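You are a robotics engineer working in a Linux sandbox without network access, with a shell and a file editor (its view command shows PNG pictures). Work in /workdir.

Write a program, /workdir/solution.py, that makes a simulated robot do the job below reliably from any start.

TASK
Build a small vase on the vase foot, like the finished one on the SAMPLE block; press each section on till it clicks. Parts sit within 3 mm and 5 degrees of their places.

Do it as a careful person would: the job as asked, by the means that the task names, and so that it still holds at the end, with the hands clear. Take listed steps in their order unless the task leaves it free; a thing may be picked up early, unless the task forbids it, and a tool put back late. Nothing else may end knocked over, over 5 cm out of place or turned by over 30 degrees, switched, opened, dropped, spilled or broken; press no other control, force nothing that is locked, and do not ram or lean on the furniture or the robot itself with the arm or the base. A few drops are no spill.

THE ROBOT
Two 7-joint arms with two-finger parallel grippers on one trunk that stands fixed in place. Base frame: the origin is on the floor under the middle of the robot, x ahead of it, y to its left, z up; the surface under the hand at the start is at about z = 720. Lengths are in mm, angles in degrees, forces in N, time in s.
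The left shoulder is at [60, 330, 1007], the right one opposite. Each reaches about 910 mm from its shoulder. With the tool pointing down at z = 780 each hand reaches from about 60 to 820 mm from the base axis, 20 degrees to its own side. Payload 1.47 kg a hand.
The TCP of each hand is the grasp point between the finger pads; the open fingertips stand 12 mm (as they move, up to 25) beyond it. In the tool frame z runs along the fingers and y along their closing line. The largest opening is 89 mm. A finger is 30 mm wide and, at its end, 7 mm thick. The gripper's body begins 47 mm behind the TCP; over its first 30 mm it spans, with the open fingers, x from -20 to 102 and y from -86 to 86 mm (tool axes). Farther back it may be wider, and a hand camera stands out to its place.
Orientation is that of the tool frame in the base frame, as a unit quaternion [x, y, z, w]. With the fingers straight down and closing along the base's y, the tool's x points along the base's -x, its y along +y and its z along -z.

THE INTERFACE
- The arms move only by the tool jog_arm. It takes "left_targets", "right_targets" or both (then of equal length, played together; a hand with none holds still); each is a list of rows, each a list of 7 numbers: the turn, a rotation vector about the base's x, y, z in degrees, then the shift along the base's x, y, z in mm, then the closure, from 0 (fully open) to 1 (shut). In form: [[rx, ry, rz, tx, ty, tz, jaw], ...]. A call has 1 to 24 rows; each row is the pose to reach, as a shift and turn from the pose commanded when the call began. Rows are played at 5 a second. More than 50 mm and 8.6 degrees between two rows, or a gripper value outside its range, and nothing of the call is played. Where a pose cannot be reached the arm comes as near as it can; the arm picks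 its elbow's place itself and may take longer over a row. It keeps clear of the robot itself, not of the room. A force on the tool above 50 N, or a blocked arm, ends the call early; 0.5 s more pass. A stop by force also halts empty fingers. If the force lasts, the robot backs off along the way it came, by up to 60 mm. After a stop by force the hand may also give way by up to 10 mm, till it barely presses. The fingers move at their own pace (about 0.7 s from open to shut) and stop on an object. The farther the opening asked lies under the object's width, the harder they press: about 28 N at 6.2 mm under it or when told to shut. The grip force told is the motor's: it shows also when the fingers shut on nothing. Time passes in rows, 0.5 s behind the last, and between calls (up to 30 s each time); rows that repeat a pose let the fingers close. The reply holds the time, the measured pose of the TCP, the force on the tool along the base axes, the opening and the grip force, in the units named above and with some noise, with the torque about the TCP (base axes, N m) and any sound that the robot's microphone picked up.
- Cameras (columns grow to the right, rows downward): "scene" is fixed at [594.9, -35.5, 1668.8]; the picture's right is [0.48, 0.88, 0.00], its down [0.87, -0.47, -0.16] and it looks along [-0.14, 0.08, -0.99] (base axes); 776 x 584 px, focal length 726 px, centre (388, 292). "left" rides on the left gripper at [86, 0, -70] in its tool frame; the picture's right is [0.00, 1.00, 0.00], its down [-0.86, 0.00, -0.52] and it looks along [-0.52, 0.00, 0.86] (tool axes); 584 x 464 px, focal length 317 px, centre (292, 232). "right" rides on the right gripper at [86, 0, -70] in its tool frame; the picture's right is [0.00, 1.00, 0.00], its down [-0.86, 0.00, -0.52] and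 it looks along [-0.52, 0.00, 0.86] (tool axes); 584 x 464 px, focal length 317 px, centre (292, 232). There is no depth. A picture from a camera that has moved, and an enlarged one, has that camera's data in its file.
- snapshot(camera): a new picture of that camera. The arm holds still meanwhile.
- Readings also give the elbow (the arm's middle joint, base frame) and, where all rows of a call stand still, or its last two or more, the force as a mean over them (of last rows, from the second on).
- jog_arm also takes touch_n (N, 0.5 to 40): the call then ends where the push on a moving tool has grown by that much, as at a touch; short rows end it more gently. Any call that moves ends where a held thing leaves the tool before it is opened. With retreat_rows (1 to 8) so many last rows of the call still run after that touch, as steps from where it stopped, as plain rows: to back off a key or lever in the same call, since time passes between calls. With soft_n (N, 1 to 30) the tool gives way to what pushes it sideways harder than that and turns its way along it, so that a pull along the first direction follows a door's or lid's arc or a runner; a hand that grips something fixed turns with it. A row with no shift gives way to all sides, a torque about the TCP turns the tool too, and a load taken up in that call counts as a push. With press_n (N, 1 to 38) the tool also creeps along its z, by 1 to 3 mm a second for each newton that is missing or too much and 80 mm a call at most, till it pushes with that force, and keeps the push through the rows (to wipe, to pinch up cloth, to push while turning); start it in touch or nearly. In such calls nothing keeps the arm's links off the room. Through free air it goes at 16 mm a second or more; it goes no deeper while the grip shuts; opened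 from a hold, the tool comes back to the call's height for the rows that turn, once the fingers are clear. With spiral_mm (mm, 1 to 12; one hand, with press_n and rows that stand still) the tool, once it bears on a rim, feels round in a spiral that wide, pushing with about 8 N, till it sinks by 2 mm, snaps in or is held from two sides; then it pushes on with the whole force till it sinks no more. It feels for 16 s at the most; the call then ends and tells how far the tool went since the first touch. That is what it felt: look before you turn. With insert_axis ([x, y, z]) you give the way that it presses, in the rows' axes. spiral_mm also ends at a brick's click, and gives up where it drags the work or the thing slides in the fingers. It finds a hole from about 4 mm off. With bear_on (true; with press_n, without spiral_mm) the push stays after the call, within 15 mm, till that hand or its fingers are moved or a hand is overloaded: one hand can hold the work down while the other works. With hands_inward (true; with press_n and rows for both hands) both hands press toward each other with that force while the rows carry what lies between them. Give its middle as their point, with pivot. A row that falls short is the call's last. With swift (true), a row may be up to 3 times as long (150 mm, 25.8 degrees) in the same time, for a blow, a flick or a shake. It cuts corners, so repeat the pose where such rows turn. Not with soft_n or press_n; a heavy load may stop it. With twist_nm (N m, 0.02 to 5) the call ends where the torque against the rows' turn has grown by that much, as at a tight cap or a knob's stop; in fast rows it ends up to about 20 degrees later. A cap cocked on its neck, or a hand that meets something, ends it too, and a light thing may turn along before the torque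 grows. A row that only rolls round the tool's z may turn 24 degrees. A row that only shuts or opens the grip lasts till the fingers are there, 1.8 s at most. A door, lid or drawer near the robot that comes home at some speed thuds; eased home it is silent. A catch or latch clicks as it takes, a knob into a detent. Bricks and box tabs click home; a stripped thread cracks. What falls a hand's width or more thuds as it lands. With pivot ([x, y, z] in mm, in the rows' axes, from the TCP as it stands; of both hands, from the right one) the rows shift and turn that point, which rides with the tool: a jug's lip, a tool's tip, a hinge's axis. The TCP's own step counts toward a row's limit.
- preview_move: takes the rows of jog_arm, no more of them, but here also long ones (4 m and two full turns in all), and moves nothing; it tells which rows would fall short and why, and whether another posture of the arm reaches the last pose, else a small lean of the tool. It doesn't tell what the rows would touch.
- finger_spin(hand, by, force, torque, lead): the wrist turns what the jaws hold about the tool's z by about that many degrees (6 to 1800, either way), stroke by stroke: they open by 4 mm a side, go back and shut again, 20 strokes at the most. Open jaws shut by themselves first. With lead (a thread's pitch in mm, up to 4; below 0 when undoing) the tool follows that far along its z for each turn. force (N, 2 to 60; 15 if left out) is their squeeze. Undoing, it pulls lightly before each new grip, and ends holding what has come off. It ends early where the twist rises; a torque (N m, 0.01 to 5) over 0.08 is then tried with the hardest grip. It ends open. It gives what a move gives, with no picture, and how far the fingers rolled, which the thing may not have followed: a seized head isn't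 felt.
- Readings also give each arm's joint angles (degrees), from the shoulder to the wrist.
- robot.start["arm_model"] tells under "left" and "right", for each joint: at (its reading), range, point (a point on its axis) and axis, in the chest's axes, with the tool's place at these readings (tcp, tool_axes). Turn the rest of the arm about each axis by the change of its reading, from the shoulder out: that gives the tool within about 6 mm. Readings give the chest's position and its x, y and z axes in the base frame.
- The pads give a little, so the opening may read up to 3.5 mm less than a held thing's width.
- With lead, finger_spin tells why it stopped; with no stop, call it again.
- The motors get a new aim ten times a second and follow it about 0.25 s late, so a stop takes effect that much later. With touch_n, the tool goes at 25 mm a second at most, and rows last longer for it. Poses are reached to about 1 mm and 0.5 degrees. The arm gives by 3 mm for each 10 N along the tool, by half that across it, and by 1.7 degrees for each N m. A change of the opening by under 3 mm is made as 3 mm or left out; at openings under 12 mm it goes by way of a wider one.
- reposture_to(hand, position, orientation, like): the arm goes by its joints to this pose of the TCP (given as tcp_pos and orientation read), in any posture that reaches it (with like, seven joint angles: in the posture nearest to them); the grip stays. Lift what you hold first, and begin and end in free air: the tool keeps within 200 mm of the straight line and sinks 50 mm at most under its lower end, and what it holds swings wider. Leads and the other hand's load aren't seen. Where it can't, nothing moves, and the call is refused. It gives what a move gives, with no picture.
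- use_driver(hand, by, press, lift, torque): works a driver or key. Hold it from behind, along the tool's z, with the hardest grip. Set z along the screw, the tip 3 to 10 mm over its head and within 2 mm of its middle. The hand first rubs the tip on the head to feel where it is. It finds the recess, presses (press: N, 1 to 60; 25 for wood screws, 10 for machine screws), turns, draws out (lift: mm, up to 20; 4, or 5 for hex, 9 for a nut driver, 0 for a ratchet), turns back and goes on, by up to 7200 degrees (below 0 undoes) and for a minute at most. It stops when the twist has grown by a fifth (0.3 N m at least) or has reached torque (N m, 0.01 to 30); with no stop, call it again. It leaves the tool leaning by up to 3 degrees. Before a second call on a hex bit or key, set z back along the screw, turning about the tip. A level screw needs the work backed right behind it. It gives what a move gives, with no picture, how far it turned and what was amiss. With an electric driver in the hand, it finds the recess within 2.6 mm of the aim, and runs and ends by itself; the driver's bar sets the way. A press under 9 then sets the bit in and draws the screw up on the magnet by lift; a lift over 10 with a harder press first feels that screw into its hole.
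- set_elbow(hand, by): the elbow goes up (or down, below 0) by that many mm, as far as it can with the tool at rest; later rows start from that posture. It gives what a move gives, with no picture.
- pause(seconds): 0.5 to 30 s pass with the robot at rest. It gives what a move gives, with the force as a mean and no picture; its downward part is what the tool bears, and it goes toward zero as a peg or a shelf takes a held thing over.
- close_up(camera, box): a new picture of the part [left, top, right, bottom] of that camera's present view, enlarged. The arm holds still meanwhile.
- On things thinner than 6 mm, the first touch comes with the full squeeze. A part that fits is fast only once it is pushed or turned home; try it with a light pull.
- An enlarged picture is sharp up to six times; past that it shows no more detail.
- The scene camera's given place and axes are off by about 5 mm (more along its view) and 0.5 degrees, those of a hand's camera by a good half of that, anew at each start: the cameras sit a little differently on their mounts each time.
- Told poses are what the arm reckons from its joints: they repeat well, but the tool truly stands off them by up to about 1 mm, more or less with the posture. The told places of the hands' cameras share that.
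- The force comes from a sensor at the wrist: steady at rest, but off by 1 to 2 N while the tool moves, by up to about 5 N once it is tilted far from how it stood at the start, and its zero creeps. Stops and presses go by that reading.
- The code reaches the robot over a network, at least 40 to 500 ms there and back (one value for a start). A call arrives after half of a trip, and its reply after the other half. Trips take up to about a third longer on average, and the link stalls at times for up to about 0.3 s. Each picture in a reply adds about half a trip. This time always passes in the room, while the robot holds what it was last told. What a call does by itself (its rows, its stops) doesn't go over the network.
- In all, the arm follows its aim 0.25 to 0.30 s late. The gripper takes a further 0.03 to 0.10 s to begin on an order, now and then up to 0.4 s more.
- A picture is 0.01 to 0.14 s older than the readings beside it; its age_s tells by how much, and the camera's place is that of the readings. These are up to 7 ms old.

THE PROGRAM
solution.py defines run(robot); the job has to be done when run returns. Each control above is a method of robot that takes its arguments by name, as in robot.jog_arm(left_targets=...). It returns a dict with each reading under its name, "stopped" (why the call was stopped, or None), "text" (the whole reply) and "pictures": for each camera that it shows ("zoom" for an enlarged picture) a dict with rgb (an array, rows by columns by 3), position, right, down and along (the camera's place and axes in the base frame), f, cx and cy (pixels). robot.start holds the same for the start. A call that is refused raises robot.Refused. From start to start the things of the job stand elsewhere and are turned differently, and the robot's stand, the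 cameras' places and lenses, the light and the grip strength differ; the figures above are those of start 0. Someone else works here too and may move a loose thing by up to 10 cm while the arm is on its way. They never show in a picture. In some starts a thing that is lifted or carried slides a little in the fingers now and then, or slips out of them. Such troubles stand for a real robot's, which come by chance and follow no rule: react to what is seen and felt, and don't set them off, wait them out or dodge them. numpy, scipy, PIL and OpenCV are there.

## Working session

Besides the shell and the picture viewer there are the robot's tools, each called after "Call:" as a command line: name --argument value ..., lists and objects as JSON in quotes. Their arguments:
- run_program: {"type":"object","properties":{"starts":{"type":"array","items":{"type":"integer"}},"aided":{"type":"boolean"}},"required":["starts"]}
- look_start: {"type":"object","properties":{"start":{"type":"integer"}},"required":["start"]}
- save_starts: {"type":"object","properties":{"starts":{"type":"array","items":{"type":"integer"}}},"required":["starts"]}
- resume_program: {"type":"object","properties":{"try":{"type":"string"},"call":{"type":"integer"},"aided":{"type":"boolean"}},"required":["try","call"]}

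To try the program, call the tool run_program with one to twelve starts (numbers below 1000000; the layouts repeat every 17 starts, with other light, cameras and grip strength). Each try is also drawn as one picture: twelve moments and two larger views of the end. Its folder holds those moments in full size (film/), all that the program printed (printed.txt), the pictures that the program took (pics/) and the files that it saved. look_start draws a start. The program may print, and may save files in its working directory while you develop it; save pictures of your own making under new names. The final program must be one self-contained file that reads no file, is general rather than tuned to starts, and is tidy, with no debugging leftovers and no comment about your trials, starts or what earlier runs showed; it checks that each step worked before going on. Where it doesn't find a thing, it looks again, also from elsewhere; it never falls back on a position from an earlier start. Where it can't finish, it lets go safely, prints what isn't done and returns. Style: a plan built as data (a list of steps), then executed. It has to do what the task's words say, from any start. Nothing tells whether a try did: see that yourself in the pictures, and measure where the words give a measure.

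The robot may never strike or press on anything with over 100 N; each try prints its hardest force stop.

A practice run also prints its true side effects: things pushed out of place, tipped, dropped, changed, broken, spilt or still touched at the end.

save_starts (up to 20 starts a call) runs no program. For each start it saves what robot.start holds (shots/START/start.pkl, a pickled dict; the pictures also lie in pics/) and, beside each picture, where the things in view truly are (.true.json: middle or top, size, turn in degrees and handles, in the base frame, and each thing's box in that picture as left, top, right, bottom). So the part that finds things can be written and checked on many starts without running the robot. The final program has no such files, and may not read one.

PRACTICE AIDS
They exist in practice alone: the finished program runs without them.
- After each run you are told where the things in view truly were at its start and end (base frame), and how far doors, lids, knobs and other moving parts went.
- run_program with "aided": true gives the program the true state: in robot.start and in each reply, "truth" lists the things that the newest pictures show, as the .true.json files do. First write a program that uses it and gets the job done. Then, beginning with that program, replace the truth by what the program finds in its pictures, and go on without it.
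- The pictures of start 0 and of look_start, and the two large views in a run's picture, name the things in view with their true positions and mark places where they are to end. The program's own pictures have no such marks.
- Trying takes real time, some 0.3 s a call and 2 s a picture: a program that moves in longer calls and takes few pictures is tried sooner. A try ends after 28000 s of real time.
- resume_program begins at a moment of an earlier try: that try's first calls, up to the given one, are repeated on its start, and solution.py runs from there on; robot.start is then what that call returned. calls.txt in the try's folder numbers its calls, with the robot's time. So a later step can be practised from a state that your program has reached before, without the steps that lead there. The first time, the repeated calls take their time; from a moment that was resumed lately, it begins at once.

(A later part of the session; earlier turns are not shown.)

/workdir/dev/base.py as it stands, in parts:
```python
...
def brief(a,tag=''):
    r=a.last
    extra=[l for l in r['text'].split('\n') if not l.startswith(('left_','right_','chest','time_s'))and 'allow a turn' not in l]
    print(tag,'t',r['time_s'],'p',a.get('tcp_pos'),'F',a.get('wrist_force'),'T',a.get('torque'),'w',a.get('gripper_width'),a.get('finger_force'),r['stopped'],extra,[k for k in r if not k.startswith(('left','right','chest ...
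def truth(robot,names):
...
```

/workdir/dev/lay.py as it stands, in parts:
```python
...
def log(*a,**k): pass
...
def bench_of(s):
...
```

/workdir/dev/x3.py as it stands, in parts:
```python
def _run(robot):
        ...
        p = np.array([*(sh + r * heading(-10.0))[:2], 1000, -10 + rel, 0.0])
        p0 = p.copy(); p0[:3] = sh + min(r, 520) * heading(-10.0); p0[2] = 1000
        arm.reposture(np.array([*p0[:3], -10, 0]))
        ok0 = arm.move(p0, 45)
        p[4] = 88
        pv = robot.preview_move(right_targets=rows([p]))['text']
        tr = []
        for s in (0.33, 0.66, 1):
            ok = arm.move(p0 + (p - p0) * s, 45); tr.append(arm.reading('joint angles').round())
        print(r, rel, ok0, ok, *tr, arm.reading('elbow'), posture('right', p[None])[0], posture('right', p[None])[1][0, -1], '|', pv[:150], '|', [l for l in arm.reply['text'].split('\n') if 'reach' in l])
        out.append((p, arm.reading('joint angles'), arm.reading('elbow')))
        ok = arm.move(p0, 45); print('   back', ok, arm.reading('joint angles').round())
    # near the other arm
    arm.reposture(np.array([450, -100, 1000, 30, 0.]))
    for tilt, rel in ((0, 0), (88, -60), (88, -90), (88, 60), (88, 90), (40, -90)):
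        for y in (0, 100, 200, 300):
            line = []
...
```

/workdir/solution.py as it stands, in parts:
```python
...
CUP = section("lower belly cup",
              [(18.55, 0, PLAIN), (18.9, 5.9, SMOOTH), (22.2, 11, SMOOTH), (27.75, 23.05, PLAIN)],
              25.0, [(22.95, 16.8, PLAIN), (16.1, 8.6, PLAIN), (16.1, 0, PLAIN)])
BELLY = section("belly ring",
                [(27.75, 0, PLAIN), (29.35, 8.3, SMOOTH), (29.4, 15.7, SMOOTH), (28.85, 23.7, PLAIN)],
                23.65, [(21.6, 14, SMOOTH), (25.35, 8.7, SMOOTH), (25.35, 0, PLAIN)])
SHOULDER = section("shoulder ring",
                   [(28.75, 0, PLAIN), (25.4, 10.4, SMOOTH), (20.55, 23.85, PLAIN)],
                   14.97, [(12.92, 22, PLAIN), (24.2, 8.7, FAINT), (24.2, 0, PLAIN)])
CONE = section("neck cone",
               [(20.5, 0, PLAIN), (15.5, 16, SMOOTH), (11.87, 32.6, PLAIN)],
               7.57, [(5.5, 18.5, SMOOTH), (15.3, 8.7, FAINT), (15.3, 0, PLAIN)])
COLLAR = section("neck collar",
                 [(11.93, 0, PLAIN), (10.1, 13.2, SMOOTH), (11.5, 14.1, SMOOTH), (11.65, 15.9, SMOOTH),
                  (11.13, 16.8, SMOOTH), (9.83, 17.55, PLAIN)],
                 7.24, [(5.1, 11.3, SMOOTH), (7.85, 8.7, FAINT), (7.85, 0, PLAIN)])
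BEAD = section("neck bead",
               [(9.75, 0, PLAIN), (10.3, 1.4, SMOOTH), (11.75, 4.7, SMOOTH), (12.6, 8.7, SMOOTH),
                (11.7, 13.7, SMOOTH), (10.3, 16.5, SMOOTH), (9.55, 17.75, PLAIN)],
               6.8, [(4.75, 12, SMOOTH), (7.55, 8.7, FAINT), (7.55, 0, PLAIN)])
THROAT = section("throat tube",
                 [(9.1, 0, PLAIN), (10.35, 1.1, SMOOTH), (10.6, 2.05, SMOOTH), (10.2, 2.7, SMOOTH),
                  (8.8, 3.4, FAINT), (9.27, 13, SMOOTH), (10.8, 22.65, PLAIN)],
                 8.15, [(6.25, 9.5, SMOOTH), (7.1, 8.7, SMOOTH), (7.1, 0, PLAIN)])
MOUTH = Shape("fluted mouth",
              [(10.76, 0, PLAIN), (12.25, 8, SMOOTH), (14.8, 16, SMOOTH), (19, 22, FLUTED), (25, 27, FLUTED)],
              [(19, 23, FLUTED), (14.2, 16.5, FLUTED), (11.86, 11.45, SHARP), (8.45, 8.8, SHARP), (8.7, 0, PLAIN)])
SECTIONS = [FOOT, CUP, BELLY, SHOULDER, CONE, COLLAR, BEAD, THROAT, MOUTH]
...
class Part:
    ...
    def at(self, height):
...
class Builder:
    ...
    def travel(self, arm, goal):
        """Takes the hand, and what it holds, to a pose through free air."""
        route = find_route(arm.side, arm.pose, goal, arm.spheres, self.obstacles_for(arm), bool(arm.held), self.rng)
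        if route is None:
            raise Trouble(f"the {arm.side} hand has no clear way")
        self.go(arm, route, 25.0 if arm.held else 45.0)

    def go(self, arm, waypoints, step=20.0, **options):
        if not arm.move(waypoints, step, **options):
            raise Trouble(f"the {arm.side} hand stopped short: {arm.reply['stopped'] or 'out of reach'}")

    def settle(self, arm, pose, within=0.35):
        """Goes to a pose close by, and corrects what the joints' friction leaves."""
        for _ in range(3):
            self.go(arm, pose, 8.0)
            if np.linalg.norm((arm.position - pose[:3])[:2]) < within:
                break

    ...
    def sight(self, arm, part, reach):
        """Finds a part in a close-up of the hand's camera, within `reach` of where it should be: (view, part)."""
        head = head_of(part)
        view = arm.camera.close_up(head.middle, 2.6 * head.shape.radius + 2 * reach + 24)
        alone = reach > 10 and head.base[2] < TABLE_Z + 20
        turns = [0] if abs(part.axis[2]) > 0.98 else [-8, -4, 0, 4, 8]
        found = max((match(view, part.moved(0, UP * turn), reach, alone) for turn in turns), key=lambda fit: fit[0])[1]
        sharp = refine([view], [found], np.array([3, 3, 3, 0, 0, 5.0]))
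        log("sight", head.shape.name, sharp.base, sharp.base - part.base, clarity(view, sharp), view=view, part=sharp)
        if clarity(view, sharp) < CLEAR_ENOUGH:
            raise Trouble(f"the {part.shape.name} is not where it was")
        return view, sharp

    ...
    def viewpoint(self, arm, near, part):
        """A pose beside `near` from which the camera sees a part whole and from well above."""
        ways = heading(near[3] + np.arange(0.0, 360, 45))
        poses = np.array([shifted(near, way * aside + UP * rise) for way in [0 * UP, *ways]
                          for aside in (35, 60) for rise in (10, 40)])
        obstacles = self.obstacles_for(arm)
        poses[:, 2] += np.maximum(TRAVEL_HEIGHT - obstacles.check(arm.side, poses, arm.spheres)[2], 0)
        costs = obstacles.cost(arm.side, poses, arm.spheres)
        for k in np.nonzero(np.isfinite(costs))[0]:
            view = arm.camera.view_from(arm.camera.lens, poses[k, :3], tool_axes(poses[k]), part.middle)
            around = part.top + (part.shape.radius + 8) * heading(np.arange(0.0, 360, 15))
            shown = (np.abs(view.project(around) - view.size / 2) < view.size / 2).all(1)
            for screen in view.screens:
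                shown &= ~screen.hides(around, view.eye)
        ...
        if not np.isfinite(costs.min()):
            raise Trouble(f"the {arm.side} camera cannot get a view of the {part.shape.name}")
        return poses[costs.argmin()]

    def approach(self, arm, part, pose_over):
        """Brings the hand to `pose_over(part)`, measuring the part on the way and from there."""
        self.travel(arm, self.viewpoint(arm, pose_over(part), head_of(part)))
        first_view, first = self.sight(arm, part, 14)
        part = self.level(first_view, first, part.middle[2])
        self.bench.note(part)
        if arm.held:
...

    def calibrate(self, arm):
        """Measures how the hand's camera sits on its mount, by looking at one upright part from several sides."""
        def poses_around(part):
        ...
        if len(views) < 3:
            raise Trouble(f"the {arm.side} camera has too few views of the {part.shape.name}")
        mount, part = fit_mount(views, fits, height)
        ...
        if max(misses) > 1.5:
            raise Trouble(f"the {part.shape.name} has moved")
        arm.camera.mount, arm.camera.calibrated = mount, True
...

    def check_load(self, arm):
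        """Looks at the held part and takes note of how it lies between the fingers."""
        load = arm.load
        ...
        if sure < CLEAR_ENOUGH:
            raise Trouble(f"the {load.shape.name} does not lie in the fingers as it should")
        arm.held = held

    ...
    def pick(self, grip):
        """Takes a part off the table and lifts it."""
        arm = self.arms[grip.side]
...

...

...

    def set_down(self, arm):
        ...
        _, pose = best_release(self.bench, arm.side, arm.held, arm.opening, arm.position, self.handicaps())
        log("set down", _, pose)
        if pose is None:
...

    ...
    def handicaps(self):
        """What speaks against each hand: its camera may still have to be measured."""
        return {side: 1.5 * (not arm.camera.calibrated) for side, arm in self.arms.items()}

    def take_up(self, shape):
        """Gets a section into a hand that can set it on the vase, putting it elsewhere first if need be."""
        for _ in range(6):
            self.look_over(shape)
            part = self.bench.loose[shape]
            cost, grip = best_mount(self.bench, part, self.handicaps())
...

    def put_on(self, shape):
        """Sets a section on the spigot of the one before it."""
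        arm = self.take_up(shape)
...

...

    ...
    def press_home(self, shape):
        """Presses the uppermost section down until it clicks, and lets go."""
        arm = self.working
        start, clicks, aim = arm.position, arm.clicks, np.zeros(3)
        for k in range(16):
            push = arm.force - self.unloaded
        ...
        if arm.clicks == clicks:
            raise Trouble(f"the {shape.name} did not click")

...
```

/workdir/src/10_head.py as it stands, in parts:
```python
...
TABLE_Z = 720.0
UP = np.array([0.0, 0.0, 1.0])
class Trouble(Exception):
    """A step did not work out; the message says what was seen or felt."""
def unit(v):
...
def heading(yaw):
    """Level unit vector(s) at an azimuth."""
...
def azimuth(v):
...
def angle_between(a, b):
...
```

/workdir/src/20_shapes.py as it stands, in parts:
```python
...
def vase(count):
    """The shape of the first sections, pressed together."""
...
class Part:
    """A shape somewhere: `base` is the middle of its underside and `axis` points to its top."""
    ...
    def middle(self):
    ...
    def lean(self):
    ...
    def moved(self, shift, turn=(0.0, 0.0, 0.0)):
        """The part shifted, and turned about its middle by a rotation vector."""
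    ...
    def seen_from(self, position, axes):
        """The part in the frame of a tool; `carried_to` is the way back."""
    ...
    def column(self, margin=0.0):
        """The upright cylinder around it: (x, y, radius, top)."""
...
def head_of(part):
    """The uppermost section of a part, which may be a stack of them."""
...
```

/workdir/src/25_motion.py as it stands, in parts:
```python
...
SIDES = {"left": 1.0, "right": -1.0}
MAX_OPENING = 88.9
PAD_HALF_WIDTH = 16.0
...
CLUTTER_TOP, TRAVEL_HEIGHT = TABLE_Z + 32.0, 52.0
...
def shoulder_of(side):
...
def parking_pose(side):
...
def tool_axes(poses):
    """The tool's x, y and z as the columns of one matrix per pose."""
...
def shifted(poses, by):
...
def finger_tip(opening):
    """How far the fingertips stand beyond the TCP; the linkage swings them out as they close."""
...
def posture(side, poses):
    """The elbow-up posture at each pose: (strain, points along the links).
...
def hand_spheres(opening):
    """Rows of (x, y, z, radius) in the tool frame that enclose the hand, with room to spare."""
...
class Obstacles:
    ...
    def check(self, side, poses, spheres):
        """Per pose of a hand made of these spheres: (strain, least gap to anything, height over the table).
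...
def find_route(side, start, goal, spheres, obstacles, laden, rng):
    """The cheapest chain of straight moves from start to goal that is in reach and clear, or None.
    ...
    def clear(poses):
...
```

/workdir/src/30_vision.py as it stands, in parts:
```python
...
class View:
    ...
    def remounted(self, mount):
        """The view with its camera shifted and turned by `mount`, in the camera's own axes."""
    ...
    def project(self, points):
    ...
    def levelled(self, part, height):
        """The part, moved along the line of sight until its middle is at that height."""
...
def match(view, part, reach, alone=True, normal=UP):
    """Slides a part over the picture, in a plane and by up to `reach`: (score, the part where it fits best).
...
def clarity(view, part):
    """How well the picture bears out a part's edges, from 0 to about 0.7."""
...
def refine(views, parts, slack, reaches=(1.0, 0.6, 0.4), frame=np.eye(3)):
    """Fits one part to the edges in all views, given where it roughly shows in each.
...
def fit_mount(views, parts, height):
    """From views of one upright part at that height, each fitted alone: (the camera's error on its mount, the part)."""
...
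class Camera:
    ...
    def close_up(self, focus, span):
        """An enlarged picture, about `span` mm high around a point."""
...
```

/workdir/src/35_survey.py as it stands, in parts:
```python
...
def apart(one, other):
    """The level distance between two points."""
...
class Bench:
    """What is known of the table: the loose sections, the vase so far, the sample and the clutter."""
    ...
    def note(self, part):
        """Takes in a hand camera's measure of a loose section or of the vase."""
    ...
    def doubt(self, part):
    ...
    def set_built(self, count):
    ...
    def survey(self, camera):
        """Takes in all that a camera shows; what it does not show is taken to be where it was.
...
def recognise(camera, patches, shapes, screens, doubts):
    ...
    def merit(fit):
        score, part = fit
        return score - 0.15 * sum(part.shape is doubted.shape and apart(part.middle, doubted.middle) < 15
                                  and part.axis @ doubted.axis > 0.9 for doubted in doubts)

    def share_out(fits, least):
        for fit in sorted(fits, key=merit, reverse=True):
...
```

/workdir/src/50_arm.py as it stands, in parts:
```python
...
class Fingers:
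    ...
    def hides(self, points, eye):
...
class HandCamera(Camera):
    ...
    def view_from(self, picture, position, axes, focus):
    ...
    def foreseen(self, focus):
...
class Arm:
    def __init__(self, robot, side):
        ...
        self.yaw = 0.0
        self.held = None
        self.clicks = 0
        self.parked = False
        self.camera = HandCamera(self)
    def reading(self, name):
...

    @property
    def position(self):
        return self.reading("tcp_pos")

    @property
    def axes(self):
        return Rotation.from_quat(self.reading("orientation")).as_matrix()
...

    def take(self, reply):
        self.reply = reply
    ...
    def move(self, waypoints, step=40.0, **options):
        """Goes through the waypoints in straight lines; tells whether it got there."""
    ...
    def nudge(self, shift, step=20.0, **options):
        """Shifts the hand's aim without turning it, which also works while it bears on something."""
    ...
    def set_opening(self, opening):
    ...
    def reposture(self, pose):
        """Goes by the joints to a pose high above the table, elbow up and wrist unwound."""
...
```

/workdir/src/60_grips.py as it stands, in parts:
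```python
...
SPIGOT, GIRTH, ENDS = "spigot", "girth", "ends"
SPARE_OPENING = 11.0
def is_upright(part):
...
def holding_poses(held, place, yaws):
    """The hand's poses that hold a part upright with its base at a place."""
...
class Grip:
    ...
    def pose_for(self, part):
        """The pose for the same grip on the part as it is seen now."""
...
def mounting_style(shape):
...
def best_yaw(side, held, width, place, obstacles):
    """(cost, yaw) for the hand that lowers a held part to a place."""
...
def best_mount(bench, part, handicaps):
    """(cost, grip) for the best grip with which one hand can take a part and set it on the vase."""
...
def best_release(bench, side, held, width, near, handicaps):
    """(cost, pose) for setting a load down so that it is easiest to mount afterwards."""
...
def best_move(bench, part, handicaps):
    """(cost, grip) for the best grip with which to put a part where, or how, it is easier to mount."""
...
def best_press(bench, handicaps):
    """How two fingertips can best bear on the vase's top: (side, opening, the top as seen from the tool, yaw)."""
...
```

```bash
cd /workdir && python3 - <<'E'
def sub(f,a,b,n=1):
    s=open(f).read(); assert s.count(a)>=1,(f,a); open(f,'w').write(s.replace(a,b,n))
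sub('src/35_survey.py','''        score, part = fit
        return score - 0.15 * sum(part.shape is doubted.shape and apart(part.middle, doubted.middle) < 15
                                  and part.axis @ doubted.axis > 0.9 for doubted in doubts)
''','''        score, part = fit
        doubted = sum(part.shape is other.shape and apart(part.middle, other.middle) < 15 and part.axis @ other.axis > 0.9
                      for other in doubts)
        return score - 0.15 * doubted + 0.15 * (part.shape.height > 100)
''')
sub('src/50_arm.py','''        self.held = None
        self.clicks = 0
''','''        self.held = None          # the part between the fingers, in the tool frame
        self.grip_width = None    # the opening at which it was gripped
        self.taken_at = None      # the pose at which it left the table
        self.low = False          # whether the fingers may be down among things
        self.clicks = 0
''')
sub('src/50_arm.py','''    def take(self, reply):''','''    @property
    def grips(self):
        """Whether the fingers still have what they took."""
        return bool(self.held) and abs(self.opening - self.grip_width) < 3

    def take(self, reply):''')
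E
cat > src/70_skills.py <<'E'
# ---------------------------------------------------------------------------
# The work
# ---------------------------------------------------------------------------

CLEAR_ENOUGH = 0.25
MOST_PRESS = 36.0
ATTEMPTS = 8
AWKWARD = 5.5
LOOK_ALIKES = (COLLAR, BEAD, THROAT)

# (yaw from straight out, tilt, camera's angle off the vertical, distance)
CALIBRATION_VIEWS = [(0, 0, 25, 200), (-90, 0, 10, 190), (-90, 0, 38, 140), (-40, 28, 0, 190), (0, 28, 12, 135),
                     (40, 28, -8, 160), (90, 0, 38, 140), (90, 0, 10, 190)]
# (bearing from the shoulder toward the robot's middle, distance) of poses that overlook the table
LOOKOUTS = [(-35, 420), (5, 420), (45, 420), (-10, 620), (25, 620)]
# (toward the camera, sideways): where to try a section on its spigot, from where it seems to be
ENTRY_OFFSETS = [(0, 0), (0, 0), (-0.9, 0), (0.9, 0), (0, 0.9), (0, -0.9)]


class Builder:
    def __init__(self, robot):
        self.arms = {side: Arm(robot, side) for side in SIDES}
        self.bench = Bench(robot)
        self.rng = np.random.default_rng(0)
        self.clicks_before = 0

    @property
    def clicks(self):
        return sum(arm.clicks for arm in self.arms.values())

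    def handicaps(self):
        """What speaks against each hand: its camera may still have to be measured."""
        return {side: 1.5 * (not arm.camera.calibrated) for side, arm in self.arms.items()}

    # --- getting about ---

    def travel(self, arm, goal):
        """Takes the hand, and what it holds, to a pose through free air."""
        for other in self.arms.values():
            if other is not arm:
                self.park(other)
        self.follow_route(arm, goal)

    def follow_route(self, arm, goal):
        route = find_route(arm.side, arm.pose, goal, arm.spheres, self.bench.obstacles(), bool(arm.held), self.rng)
        if route is None:
            raise Trouble(f"the {arm.side} hand has no clear way")
        self.go(arm, route, 25.0 if arm.held else 45.0)

    def go(self, arm, waypoints, step=20.0, **options):
        if not arm.move(waypoints, step, **options):
            raise Trouble(f"the {arm.side} hand stopped short: {arm.reply['stopped'] or 'out of reach'}")

    def settle(self, arm, pose, within=0.35):
        """Goes to a pose close by, and corrects what the joints' friction leaves."""
        for _ in range(3):
            self.go(arm, pose, 8.0)
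            if apart(arm.position, pose[:3]) < within:
                break

    def park(self, arm):
        if arm.parked:
            return
        if self.bench.clutter is None:
            arm.nudge(UP * max(1100 - arm.position[2], 0), 40.0)
        else:
            self.follow_route(arm, parking_pose(arm.side))
        if self.bench.clutter is None or np.abs(arm.reading("joint angles")[[2, 4, 6]]).max() > 25:
            arm.reposture(parking_pose(arm.side))
        arm.parked = True

    def park_both(self):
        for arm in self.arms.values():
            self.park(arm)

    # --- looking ---

    def look_over(self, wanted=None):
        """Surveys the bench with both hands out of the way, then with their cameras until nothing is missing."""
        bench = self.bench
        self.park_both()
        vase_seen = bench.survey(bench.scene)
        log("survey", {s.name: (p.middle.round(), p.lean.round()) for s, p in bench.loose.items()}, bench.stack and bench.stack.base)
        if vase_seen and wanted and wanted not in bench.loose and self.lies_on_vase(wanted):
            return
        lookouts = [(side, np.array([*(shoulder_of(side) + distance * heading(-way * bearing))[:2], 1080, -way * bearing, 25]))
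                    for side, way in SIDES.items() for bearing, distance in LOOKOUTS]
        last_known = bench.doubts[-1].middle if bench.doubts else bench.scene.foreseen(UP).eye
        for side, pose in sorted(lookouts, key=lambda lookout: apart(lookout[1][:3], last_known)):
            if vase_seen and wanted in (None, *bench.loose) and (bench.sample or bench.errors):
                return
            self.arms[side].asked_opening = MAX_OPENING
            self.travel(self.arms[side], pose)
            vase_seen |= bench.survey(self.arms[side].camera)
            log("search", side, pose, {s.name: (p.middle.round(), p.lean.round()) for s, p in bench.loose.items()}, vase_seen)
        if not vase_seen or wanted not in (None, *bench.loose):
            raise Trouble(f"the {wanted.name if vase_seen else 'vase'} is nowhere to be seen")

    def lies_on_vase(self, shape):
        """Looks whether a section that left the fingers has come down on its spigot, and if so counts it as put on."""
        bench = self.bench
        if not any(part.shape is shape for part in bench.doubts):
            return False
        bench.set_built(bench.built + 1)
        try:
            arm, pose_over = self.plan_press()
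            self.travel(arm, self.viewpoints(arm, pose_over(bench.stack), head_of(bench.stack))[0])
            self.sight(arm, head_of(bench.stack), 4)
            return True
        except Trouble:
            bench.set_built(bench.built - 1)
            return False

    def sight(self, arm, part, reach):
        """Finds a part in a close-up of the hand's camera, within `reach` of where it should be: (view, part)."""
        head = head_of(part)
        view = arm.camera.close_up(head.middle, 2.6 * head.shape.radius + 2 * reach + 24)
        alone = reach > 10 and head.base[2] < TABLE_Z + 20
        turns = [0] if abs(part.axis[2]) > 0.98 else [-8, -4, 0, 4, 8]

        def fit(guess):
            found = max((match(view, guess.moved(0, UP * turn), reach, alone) for turn in turns), key=lambda fit: fit[0])[1]
            found = refine([view], [found], np.array([3, 3, 3, 0, 0, 5.0]))
            return clarity(view, found), found

        sure, found = fit(part)
        rivals = [fit(Part(shape, found.base, found.axis))[0] for shape in LOOK_ALIKES
                  if alone and part.shape in LOOK_ALIKES and shape is not part.shape and shape in SECTIONS[self.bench.built:]]
        log("sight", head.shape.name, found.base, found.base - part.base, sure, np.array(rivals), view=view, part=found)
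        if sure < max([CLEAR_ENOUGH, *rivals]):
            self.bench.doubt(part)
            raise Trouble(f"the {part.shape.name} is not where it seemed to be")
        return view, found

    def viewpoints(self, arm, near, part):
        """Poses beside `near` from which the camera sees a part whole and from well above, the best first."""
        poses = np.array([shifted(near, way * aside + UP * rise) for way in heading(near[3] + np.arange(0.0, 360, 45))
                          for aside in (15, 35, 60, 110) for rise in (10, 40)])
        obstacles = self.bench.obstacles()
        poses[:, 2] += np.maximum(TRAVEL_HEIGHT - obstacles.check(arm.side, poses, arm.spheres)[2], 0)
        costs = obstacles.cost(arm.side, poses, arm.spheres)
        ring = heading(np.arange(0.0, 360, 30))
        marks = np.vstack([part.top + ring * 5, part.top + ring * (part.shape.radius + 6), part.middle + ring * part.shape.radius])
        for k in np.nonzero(np.isfinite(costs))[0]:
            view = arm.camera.view_from(arm.camera.lens, poses[k, :3], tool_axes(poses[k]), part.middle)
            shown = (np.abs(view.project(marks) - view.size / 2) < view.size / 2).all(1)
            for screen in view.screens:
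                shown &= ~screen.hides(marks, view.eye)
            costs[k] += (12 * (1 - shown.mean()) + angle_between(unit(view.eye - part.top), UP) / 12
                         + abs(np.linalg.norm(poses[k, :3] - near[:3]) - 55) / 40)
        if not np.isfinite(costs.min()):
            raise Trouble(f"the {arm.side} camera cannot get a view of the {part.shape.name}")
        return poses[np.argsort(costs)[:np.isfinite(costs).sum()]]

    def approach(self, arm, part, pose_over):
        """Brings the hand to `pose_over(part)`, measuring the part on the way and from there.

        Each time that the part has been missed, another viewpoint is taken.
        """
        viewpoints = self.viewpoints(arm, pose_over(part), head_of(part))
        misses = sum(doubted.shape is part.shape for doubted in self.bench.doubts)
        self.travel(arm, viewpoints[2 * misses % min(len(viewpoints), 9)])
        if arm.held:
            self.check_load(arm)
        first_view, first = self.sight(arm, part, 14)
        part = first_view.levelled(first, part.middle[2])
        self.bench.note(part)
        self.travel(arm, pose_over(part))
        if arm.held:
            self.check_load(arm)
        view, second = self.sight(arm, part, 2.5)
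        tilt = 3.0 if not is_upright(part) else 0.3 if part.shape.height > 60 else 0.0
        part = refine([first_view, view], [first, second], np.array([2, 2, 0.1, tilt, tilt, 3]), (0.5, 0.4))
        log("both", part.base, part.top, part.axis, clarity(first_view, part), clarity(view, part), truth=head_of(part).shape.name)
        return part

    def calibrate(self, arm):
        """Measures how the hand's camera sits on its mount, by looking at one upright part from several sides."""
        def poses_around(part):
            yaw, tilt, slant, distance = np.array(CALIBRATION_VIEWS, float).T
            yaw += azimuth(part.base - shoulder_of(arm.side))
            eyes = part.top + distance[:, None] * (heading(yaw) * np.sin(np.radians(slant))[:, None]
                                                   + UP * np.cos(np.radians(slant))[:, None])
            poses = np.column_stack([eyes, yaw, tilt])
            poses = shifted(poses, -tool_axes(poses) @ arm.camera.place)
            strain, gap, height = self.bench.obstacles().check(arm.side, poses, hand_spheres(arm.opening))
            return poses[(strain < 0.85) & (gap > 8) & (height > 35)]

        arm.set_opening(MAX_OPENING)
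        upright = [part for part in [*self.bench.loose.values(), head_of(self.bench.stack)] if is_upright(part)]
        part = max(upright, key=lambda part: len(poses_around(part)) + (part.shape in (CUP, SHOULDER, CONE)) * 1.5
                   + (part.shape in self.bench.loose) + self.rng.random())
        height, views, fits = part.base[2], [], []
        for k in range(len(CALIBRATION_VIEWS)):
            poses = poses_around(part)
            if k >= len(poses):
                break
            self.travel(arm, poses[k])
            view, fit = self.sight(arm, part, 9 if views else 26)
            part = part if views else view.levelled(fit, part.middle[2])
            views.append(view)
            fits.append(fit)
        if len(views) < 3:
            raise Trouble(f"the {arm.side} camera has too few views of the {part.shape.name}")
        mount, part = fit_mount(views, fits, height)
        misses = [np.linalg.norm(view.remounted(mount).project(part.top) - view.project(fit.top)) / view.scale
                  for view, fit in zip(views, fits)]
        log("mount", mount, part.base, np.array(misses), truth=part.shape.name)
        if max(misses) > 1.5:
            raise Trouble(f"the {part.shape.name} has moved")
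        arm.camera.mount, arm.camera.calibrated = mount, True
        self.bench.note(part)

    def check_load(self, arm):
        """Looks at the held part and takes note of how it lies between the fingers."""
        load = arm.load
        view = arm.camera.close_up(load.middle, 2.6 * load.shape.radius + 36)
        view.screens.pop()
        slid = [load.moved(-UP * sag, arm.axes[:, 1] * turn) for sag in (0, 4, 8) for turn in range(-36, 37, 6)]
        fits = []
        for guesses, reach in (([load], 3), (slid, 12)):
            found = max((match(view, guess, reach, False, unit(view.eye - load.middle)) for guess in guesses),
                        key=lambda fit: fit[0])[1]
            found = refine([view], [found], np.array([1, 0.5, 1, 1, 2, 0]), frame=arm.axes)
            fits.append((clarity(view, found), found))
            if fits[-1][0] > 0.42:
                break
        sure, found = max(fits, key=lambda fit: fit[0])
        held = found.seen_from(arm.position, arm.axes)
        log("load", held.base - arm.held.base, held.axis - arm.held.axis, clarity(view, load), [round(f[0], 2) for f in fits],
            arm.opening, view=view, part=found, truth=load.shape.name)
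        if sure < CLEAR_ENOUGH:
            raise Trouble(f"the {load.shape.name} does not lie in the fingers as it should")
        arm.held = held

    # --- handling ---

    def pick(self, grip):
        """Takes a part off the table and lifts it."""
        arm, shape = self.arms[grip.side], grip.part.shape
        arm.asked_opening = max(grip.opening, 50)

        def pose_over(part, gap=14.0):
            pose = grip.pose_for(part)
            x, _, z = tool_axes(pose)[2]
            lowest = pose[2] + z * finger_tip(grip.width) - abs(x) * PAD_HALF_WIDTH
            return shifted(pose, UP * (part.column()[3] - lowest + gap))

        part = self.approach(arm, grip.part, pose_over)
        pose = grip.pose_for(part)
        arm.asked_opening, arm.low = grip.opening, True
        self.settle(arm, pose_over(part, 4.0), 1.0)
        for _ in range(2):
            arm.move(pose, 2.5, touch_n=5)
            if abs(arm.position[2] - pose[2]) < 0.5:
                break
        log("down", arm.position - pose[:3], arm.force, arm.reply["stopped"])
        arrived = np.linalg.norm(arm.position - pose[:3]) < 2.5
        if arrived:
            arm.set_opening(0)
            log("grip", arm.opening, grip.width, arm.position - pose[:3], arm.force, arm.reading("finger_force"))
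        if not arrived or not -(6 if shape is MOUTH else 2.5) < arm.opening - grip.width < 1.5:
            self.bench.snags.append(pose)
            raise Trouble(f"the fingers did not {'close on' if arrived else 'get down to'} the {shape.name}")
        held = part.seen_from(arm.position, arm.axes)
        arm.held, arm.grip_width, arm.taken_at = held.moved([0, -held.middle[1], 0]), arm.opening, arm.pose
        del self.bench.loose[shape]
        self.go(arm, shifted(arm.pose, UP * TRAVEL_HEIGHT), 15.0)

    def set_down(self, arm):
        """Puts the held part on the table where it will be easy to take again, or else back where it was."""
        _, pose = best_release(self.bench, arm.side, arm.held, arm.opening, arm.position, self.handicaps())
        log("set down", _, pose)
        pose = arm.taken_at if pose is None else pose
        self.travel(arm, shifted(pose, UP * 30))
        if arm.nudge(-UP * 22, 4.0, touch_n=4):
            arm.nudge(-UP * 12, 0.7, touch_n=3)
        log("put", arm.position - pose[:3], arm.force, arm.reply["stopped"])
        self.let_go(arm)

    def let_go(self, arm):
        """Opens the fingers a little, unless they are open already, and lifts them clear."""
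        if arm.asked_opening == 0:
            arm.set_opening(arm.opening + SPARE_OPENING)
        arm.held = None
        self.go(arm, shifted(arm.pose, UP * 35), 8.0)
        arm.low = False

    def take_up(self, shape):
        """Gets a section into a hand that can set it on the vase, putting it elsewhere first if need be.

        Gives that arm, or None if the section proves to lie on the vase already.
        """
        for moves in range(5):
            self.look_over(shape)
            if shape not in self.bench.loose:
                return None
            arm, grip, direct = self.choose_grip(shape, 2.0 * moves)
            while not arm.camera.calibrated:
                self.calibrate(arm)
                self.look_over(shape)
                arm, grip, direct = self.choose_grip(shape, 2.0 * moves)
            self.pick(grip)
            if direct:
                return arm
            self.set_down(arm)
        raise Trouble(f"the {shape.name} will not lie so that a hand can set it on the vase")

    def choose_grip(self, shape, impatience):
        """(arm, grip, whether that grip serves for setting the section on the vase)."""
        part = self.bench.loose[shape]
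        cost, grip = best_mount(self.bench, part, self.handicaps())
        cost -= impatience
        detour, other_grip = best_move(self.bench, part, self.handicaps()) if cost > AWKWARD else (np.inf, None)
        log("choose", cost, grip and (grip.side, grip.pose), detour, other_grip and (other_grip.side, other_grip.style, other_grip.pose))
        if not np.isfinite(min(cost, detour)):
            raise Trouble(f"no hand can get a grip on the {shape.name}")
        direct = cost < detour + 1
        grip = grip if direct else other_grip
        return self.arms[grip.side], grip, direct

    def slide_on(self, arm):
        """Lowers the held section until its socket is over the vase's spigot."""
        bench, shape = self.bench, arm.held.shape
        yaw = best_yaw(arm.side, arm.held, arm.opening, bench.stack.at(bench.stack.shape.seat), bench.obstacles())[1]

        def pose_over(stack, rise=12.0):
            return holding_poses(arm.held, stack.top + UP * rise, [yaw])[0]

        log("yaw", yaw, pose_over(bench.stack))
        for toward, sideways in ENTRY_OFFSETS:
            stack = self.approach(arm, bench.stack, pose_over)
            self.settle(arm, shifted(pose_over(stack, 2.5), toward * heading(yaw) + sideways * heading(yaw + 90)))
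            log("over", arm.position - pose_over(stack, 2.5)[:3], arm.force, arm.reading("joint angles"))
            arm.free_force = arm.force
            for touch in (3.5, 6.0):
                touched = not arm.nudge(-UP * 13, 0.55, touch_n=touch)
                depth = stack.top[2] - arm.load.base[2]
                log("entered", depth, arm.position - pose_over(stack, 2.5)[:3], arm.force - arm.free_force, touched, arm.reply.get("heard"))
                if not touched or not arm.grips:
                    raise Trouble(f"the {shape.name} did not come to rest on the vase")
                if depth > 3.5:
                    return
            self.go(arm, shifted(arm.pose, UP * 14), 5.0)
        raise Trouble(f"the {shape.name} did not slide onto the {head_of(bench.stack).shape.name}")

    def plan_press(self):
        """The arm that can best press on the vase's top with its fingertips, and its pose over a vase."""
        handicaps = {side: 3 * handicap + self.arms[side].parked for side, handicap in self.handicaps().items()}
        side, opening, top, yaw = best_press(self.bench, handicaps)
        self.arms[side].asked_opening = opening
        return self.arms[side], lambda stack, rise=14.0: holding_poses(top, stack.top + UP * rise, [yaw])[0]

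    def touch_top(self):
        """Sets two fingertips on the top of the vase; gives that arm."""
        arm, pose_over = self.plan_press()
        opening, arm.asked_opening = arm.asked_opening, max(arm.asked_opening, 40)
        stack = self.approach(arm, self.bench.stack, pose_over)
        arm.set_opening(opening)
        self.settle(arm, pose_over(stack, 7.0), 0.6)
        arm.free_force, arm.low = arm.force, True
        touched = not arm.nudge(-UP * 14, 0.6, touch_n=3.5)
        log("touch", arm.position - pose_over(stack, 0)[:3], arm.force - arm.free_force, touched)
        if not touched:
            raise Trouble("the fingertips missed the top of the vase")
        return arm

    def recover(self):
        """Empties both hands gently and lifts them clear."""
        for arm in self.arms.values():
            if arm.held:
                log("recover", arm.opening, arm.position, arm.load.base)
                arm.nudge(UP * 15, 5.0)
                if arm.grips:
                    self.set_down(arm)
                else:
                    self.bench.doubt(arm.load)
            if arm.low:
                self.let_go(arm)

    # --- the steps of the plan ---

    def put_on(self, shape):
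        """Sets a section on the spigot of the one before it."""
        self.clicks_before = self.clicks
        arm = self.take_up(shape)
        if arm:
            self.slide_on(arm)
            self.bench.set_built(self.bench.built + 1)

    def press_home(self, shape):
        """Presses the uppermost section down until it clicks, and lets go.

        The hand that brought a section by its spigot bears on its seat; otherwise two fingertips press on its top.
        """
        arm = next((arm for arm in self.arms.values() if arm.held), None)
        if not arm:
            self.look_over()
        elif mounting_style(shape) != SPIGOT:
            self.let_go(arm)
        arm = arm if arm and arm.held else self.touch_top()
        arm.held = None
        start, aim = arm.position, np.zeros(3)
        for _ in range(20):
            push = arm.force - arm.free_force
            log("  press", arm.position - start, push, arm.reply.get("heard"), arm.opening)
            if self.clicks > self.clicks_before or push[2] > MOST_PRESS or start[2] - arm.position[2] > 8:
                break
            shift = (start - arm.position) * [0.7, 0.7, 0] - (3.5 if push[2] < 11 else 2.2) * UP
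            aim += shift
            arm.nudge(shift, 1.8)
        arm.nudge(-aim + UP * (arm.position[2] - start[2]), 4.0)
        log("eased", arm.position - start, arm.force - arm.free_force)
        self.let_go(arm)
        if self.clicks == self.clicks_before:
            raise Trouble(f"the {shape.name} did not click")


# ---------------------------------------------------------------------------
# The plan
# ---------------------------------------------------------------------------

@dataclass
class Step:
    title: str
    action: object
    arguments: tuple = ()


PLAN = [Step(f"{title} the {shape.name}", action, (shape,)) for shape in SECTIONS[1:]
        for title, action in (("put on", Builder.put_on), ("press home", Builder.press_home))]
WITHDRAW = Step("take the hands clear", Builder.park_both)


def carry_out(robot, builder, step):
    """Tries a step, clearing up after each trouble; tells whether it was done."""
    for attempt in range(ATTEMPTS):
        log("=====", step.title, attempt)
        try:
            if attempt or step is WITHDRAW:
                builder.recover()
            step.action(builder, *step.arguments)
            return True
        except (Trouble, robot.Refused) as trouble:
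            print(f"{step.title}: {trouble}")
    return False


def run(robot):
    builder = Builder(robot)
    to_do = list(PLAN)
    while to_do and carry_out(robot, builder, to_do[0]):
        del to_do[0]
    if not carry_out(robot, builder, WITHDRAW):
        to_do.append(WITHDRAW)
    print("Not done: " + "; ".join(step.title for step in to_do) if to_do else "The vase is built; every section clicked.")
E
python3 - <<'E'
def sub(f,a,b,n=1):
    s=open(f).read(); assert s.count(a)>=1,(f,a); open(f,'w').write(s.replace(a,b,n))
sub('/workdir/src/50_arm.py','''        self.low = False  ''','''        self.free_force = None    # the force read just before it touched the vase
        self.low = False  ''')
E
cat > dev/t7.py <<'E'
exec(open('dev/lay.py').read())
for side,way in SIDES.items():
    P=np.array([[*(shoulder_of(side) + d * heading(-way * b))[:2], 1080, -way * b, 25] for b,d in LOOKOUTS]); print(P, posture(side,P)[0])
for s in (17,21,20,29):
    b=bench_of(s); b.snags=[]; b.loose={}
    for n in (2,5,8,9):
        b.set_built(n); t=time.time(); r=best_press(b,{'left':0,'right':0}); print(s,n,r[0],r[1],r[2].base,r[2].axis,r[3],round(time.time()-t,2))
E
python3 dev/t7.py
```

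```text
[[ 404.04  570.9  1080.     35.     25.  ]
 [ 478.4   293.39 1080.     -5.     25.  ]
 [ 356.98   33.02 1080.    -45.     25.  ]
 [ 670.58  437.66 1080.     10.     25.  ]
 [ 621.91   67.98 1080.    -25.     25.  ]] [0.15 0.15 0.15 0.   0.  ]
[[ 404.04 -570.9  1080.    -35.     25.  ]
 [ 478.4  -293.39 1080.      5.     25.  ]
 [ 356.98  -33.02 1080.     45.     25.  ]
 [ 670.58 -437.66 1080.    -10.     25.  ]
 [ 621.91  -67.98 1080.     25.     25.  ]] [0.15 0.15 0.15 0.   0.  ]
17 2 right 39.4 [-0.    0.   24.21] [ 0.  0. -1.] 28.259156707841655 0.04
17 5 left 4.540000000000001 [-0.    0.   24.85] [ 0.  0. -1.] -38.70230202591296 0.04
17 8 left 5.700000000000001 [-0.    0.   24.92] [ 0.  0. -1.] -38.70230202591296 0.05
17 9 right 41.0 [-0.    0.   24.04] [ 0.  0. -1.] 28.259156707841655 0.05
21 2 right 39.4 [-16.     0.    24.21] [ 0.41  0.   -0.91] 23.07943135196949 0.05
21 5 right 4.540000000000001 [-16.     0.    24.85] [ 0.41  0.   -0.91] 23.07943135196949 0.05
21 8 right 5.700000000000001 [-16.     0.    24.92] [ 0.41  0.   -0.91] 23.07943135196949 0.05
21 9 right 41.0 [-16.     0.    24.04] [ 0.59  0.   -0.81] -6.92056864803051 0.05
20 2 right 39.4 [-0.    0.   24.21] [ 0.  0. -1.] 62.6647756233629 0.05
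20 5 right 4.540000000000001 [-0.    0.   24.85] [ 0.  0. -1.] 62.6647756233629 0.05
20 8 right 5.700000000000001 [-0.    0.   24.92] [ 0.  0. -1.] 62.6647756233629 0.06
20 9 right 41.0 [-0.    0.   24.04] [ 0.  0. -1.] 62.6647756233629 0.06
29 2 left 39.4 [-0.    0.   24.21] [ 0.  0. -1.] 2.709136000561854 0.05
29 5 left 4.540000000000001 [-0.    0.   24.85] [ 0.  0. -1.] 2.709136000561854 0.06
29 8 left 5.700000000000001 [-0.    0.   24.92] [ 0.  0. -1.] 2.709136000561854 0.06
29 9 left 41.0 [-0.    0.   24.04] [ 0.  0. -1.] 2.709136000561854 0.06
```

```bash
cd /workdir && python3 - <<'E'
def sub(f,a,b,n=1):
    s=open(f).read(); assert s.count(a)>=1,(f,a); open(f,'w').write(s.replace(a,b,n))
f='src/70_skills.py'
sub(f,'''        for moves in range(5):
            self.look_over(shape)
            if shape not in self.bench.loose:
                return None
            arm, grip, direct = self.choose_grip(shape, 2.0 * moves)
            while not arm.camera.calibrated:
                self.calibrate(arm)
                self.look_over(shape)
                arm, grip, direct = self.choose_grip(shape, 2.0 * moves)
            self.pick(grip)
            if direct:
                return arm
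            self.set_down(arm)
''','''        moves = 0
        while moves < 5:
            self.look_over(shape)
            if shape not in self.bench.loose:
                return None
            arm, grip, direct = self.choose_grip(shape, 2.0 * moves)
            if not arm.camera.calibrated:
                self.calibrate(arm)
                continue
            self.pick(grip)
            if direct:
                return arm
            self.set_down(arm)
            moves += 1
''')
sub(f,'''        self.let_go(arm)

    def let_go''','''        self.bench.loose[arm.held.shape] = arm.load
        self.let_go(arm)

    def let_go''')
E
cat > dev/x4.py <<'E'

_slide = Builder.slide_on
def _probe(self, arm):
    bench, shape = self.bench, arm.held.shape
    yaw = best_yaw(arm.side, arm.held, arm.opening, bench.stack.at(bench.stack.shape.seat), bench.obstacles())[1]
    def pose_over(stack, rise=12.0):
        return holding_poses(arm.held, stack.top + UP * rise, [yaw])[0]
    for toward, sideways in [(1, 0), (-1, 0), (0, 1), (0, -1)] if shape in (CUP, BELLY, CONE, BEAD, MOUTH) else []:
        stack = self.approach(arm, bench.stack, pose_over)
        self.settle(arm, shifted(pose_over(stack, 2.5), toward * heading(yaw) + sideways * heading(yaw + 90)))
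        F = np.array([heading(yaw), heading(yaw + 90), UP]); f0 = arm.force
        log("PROBE", shape.name, F @ (arm.position - pose_over(stack, 2.5)[:3]))
        for touch in (3.5, 6.0):
            touched = not arm.nudge(-UP * 13, 0.55, touch_n=touch)
            depth = stack.top[2] - arm.load.base[2]
            log("PROBE   ", touch, depth, F @ (arm.position - pose_over(stack, 2.5)[:3]), F @ (arm.force - f0), touched)
            if depth > 3.5: break
        arm.nudge(UP * (depth + 10), 2.0)
        log("PROBE    up", F @ (arm.force - f0))
    _slide(self, arm)
Builder.slide_on = _probe
E
cat src/*.py dev/log.py dev/x4.py > solution.py; python3 -c "import solution"
```

```text
(no output)
```

Call:
run_program --starts '[5]' --aided true

```text
start 5: the program ran to its end; ended at 821 s after 569 calls; force stops 0; side effects: none; picture: runs/018_start5/film.png
truly, at the start (base frame, mm): vase foot middle [524.0, -66.0, 737.0], turned -9.0 degrees; lower belly cup middle [429.0, -19.0, 736.0], turned 154.0 degrees; belly ring middle [591.0, 114.0, 736.0], turned -34.0 degrees; shoulder ring middle [452.0, -182.0, 736.0], turned 52.0 degrees; neck cone middle [716.0, 323.0, 740.0], turned 52.0 degrees; neck collar middle [598.0, 29.0, 733.0], turned 58.0 degrees; neck bead middle [484.0, 189.0, 733.0], turned -151.0 degrees; throat tube middle [404.0, -93.0, 730.0], turned -158.0 degrees; fluted mouth middle [501.0, 67.0, 734.0], turned 109.0 degrees; small sample vase middle [679.0, -14.0, 857.0], turned -135.0 degrees; hammer middle [658.0, -205.0, 736.0], turned -127.0 degrees; sample block middle [679.0, -14.0, 734.0], turned -135.0 degrees; marker pen middle [757.0, -290.0, 729.0], turned -120.0 degrees
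truly, at the end (base frame, mm): vase foot middle [523.0, -66.0, 737.0], turned -10.0 degrees; lower belly cup middle [523.0, -66.0, 762.0], turned -175.0 degrees; belly ring middle [523.0, -66.0, 785.0], turned -55.0 degrees; shoulder ring middle [523.0, -66.0, 809.0], turned 63.0 degrees; neck cone middle [523.0, -66.0, 837.0], turned 11.0 degrees; neck collar middle [523.0, -66.0, 863.0], turned 92.0 degrees; neck bead middle [523.0, -66.0, 880.0], turned -173.0 degrees; throat tube middle [523.0, -66.0, 901.0], turned -116.0 degrees; fluted mouth middle [523.0, -66.0, 922.0], turned 98.0 degrees
.61 [519.7  -64.77 963.22 -40.61   9.5 ]
[754s c529] load [-0.37 -0.02 -0.05] [0.01 0.   0.  ] 0.48 [(0.52)] 48.5 #136 TRUE [476.0, -26.0, 952.0] 2
[754s c530] sight throat tube [520.88 -65.49 718.7 ] [-0.09 -0.26 -1.3 ] 0.41 [] #137
[756s c532] load [0.02 0.03 0.  ] [0.01 0.   0.  ] 0.5 [(0.51)] 48.5 #138 TRUE [523.0, -66.0, 943.0] 2
[756s c533] sight throat tube [521.37 -65.87 719.4 ] [ 0.48 -0.31 -0.6 ] 0.33 [] #139
[756s c533] both [521.33 -65.11 718.22] [520.79 -65.58 914.22] [-0. -0.  1.] 0.43 0.32 TRUE [522.0, -66.0, 901.0] 0
[759s c535] over [-0.31  0.12  0.06] [-0.1 -0.2 -0.3] [ -0.1  27.1  49.2  96.5 -24.9  56.6  15.5]
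[763s c536] entered 5.74 [-0.31 -0.48 -8.24] [0.1 0.3 1.2] True None
[763s c536] ===== press home the fluted mouth 0
[768s c540] sight fluted mouth [520.83 -65.79 720.2 ] [-0.06 -0.23  0.2 ] 0.35 [] #140
[769s c542] sight fluted mouth [521.68 -66.33 721.11] [ 0.89 -0.53  1.11] 0.34 [] #141
[769s c542] both [521.78 -65.42 719.79] [520.68 -65.81 934.94] [-0.01 -0.    1.  ] 0.35 0.35 TRUE [522.0, -66.0, 923.0] 0
[776s c545] touch [ 0.22 -0.49  0.92] [0.1 0.4 0.5] True
[776s c545]   press [0. 0. 0.] [0.1 0.4 0.5] None 40.8
[778s c546]   press [ 0.2 -0.4 -0.1] [-0.2  0.8  4.3] None 40.8
[779s c547]   press [ 0.2 -0.5 -0.4] [-0.5  1.2  9.4] None 41.5
[781s c548]   press [ 0.8 -0.9 -0.8] [-0.4  1.5 14. ] None 41.5
[783s c549]   press [ 0.8 -0.4 -0.4] [-0.5  1.3 16.1] None 38.8
    !! c550 jog_arm snap None
[784s c550]   press [ 0.5 -0.5 -1.2] [-0.5  1.8 18. ] snap 38.0
[786s c551] eased [ 0.2  0.4 -0.7] [0.7 0.2 2.3]
    !! c552 jog_arm None stopped in row 3 (left hand): the held thing left the tool; the commanded pose is now the measured one
press home the fluted mouth: the left hand stopped short: stopped in row 3 (left hand): the held thing left the tool; the commanded pose is now the measured one
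[787s c552] ===== press home the fluted mouth 1
[795s c557]    stack 0.86
[795s c557] survey {} [521.4  -65.91 720.  ]
[804s c560] sight fluted mouth [520.98 -65.82 718.86] [-0.42  0.09 -1.14] 0.36 [] #142
[805s c562] sight fluted mouth [520.99 -65.62 718.34] [-0.08  0.3  -1.66] 0.38 [] #143
[805s c562] both [521.32 -65.42 718.48] [520.94 -65.78 933.63] [-0. -0.  1.] 0.36 0.38 TRUE [523.0, -66.0, 922.0] 0
[812s c565] touch [ 0.66 -0.52  1.02] [0.1 0.1 0.6] True
[812s c565]   press [0. 0. 0.] [0.1 0.1 0.6] None 40.8
[813s c566] eased [0. 0. 0.] [ 0.2 -0.1  0.4]
[815s c567] ===== take the hands clear 0
The vase is built; every section clicked.
```

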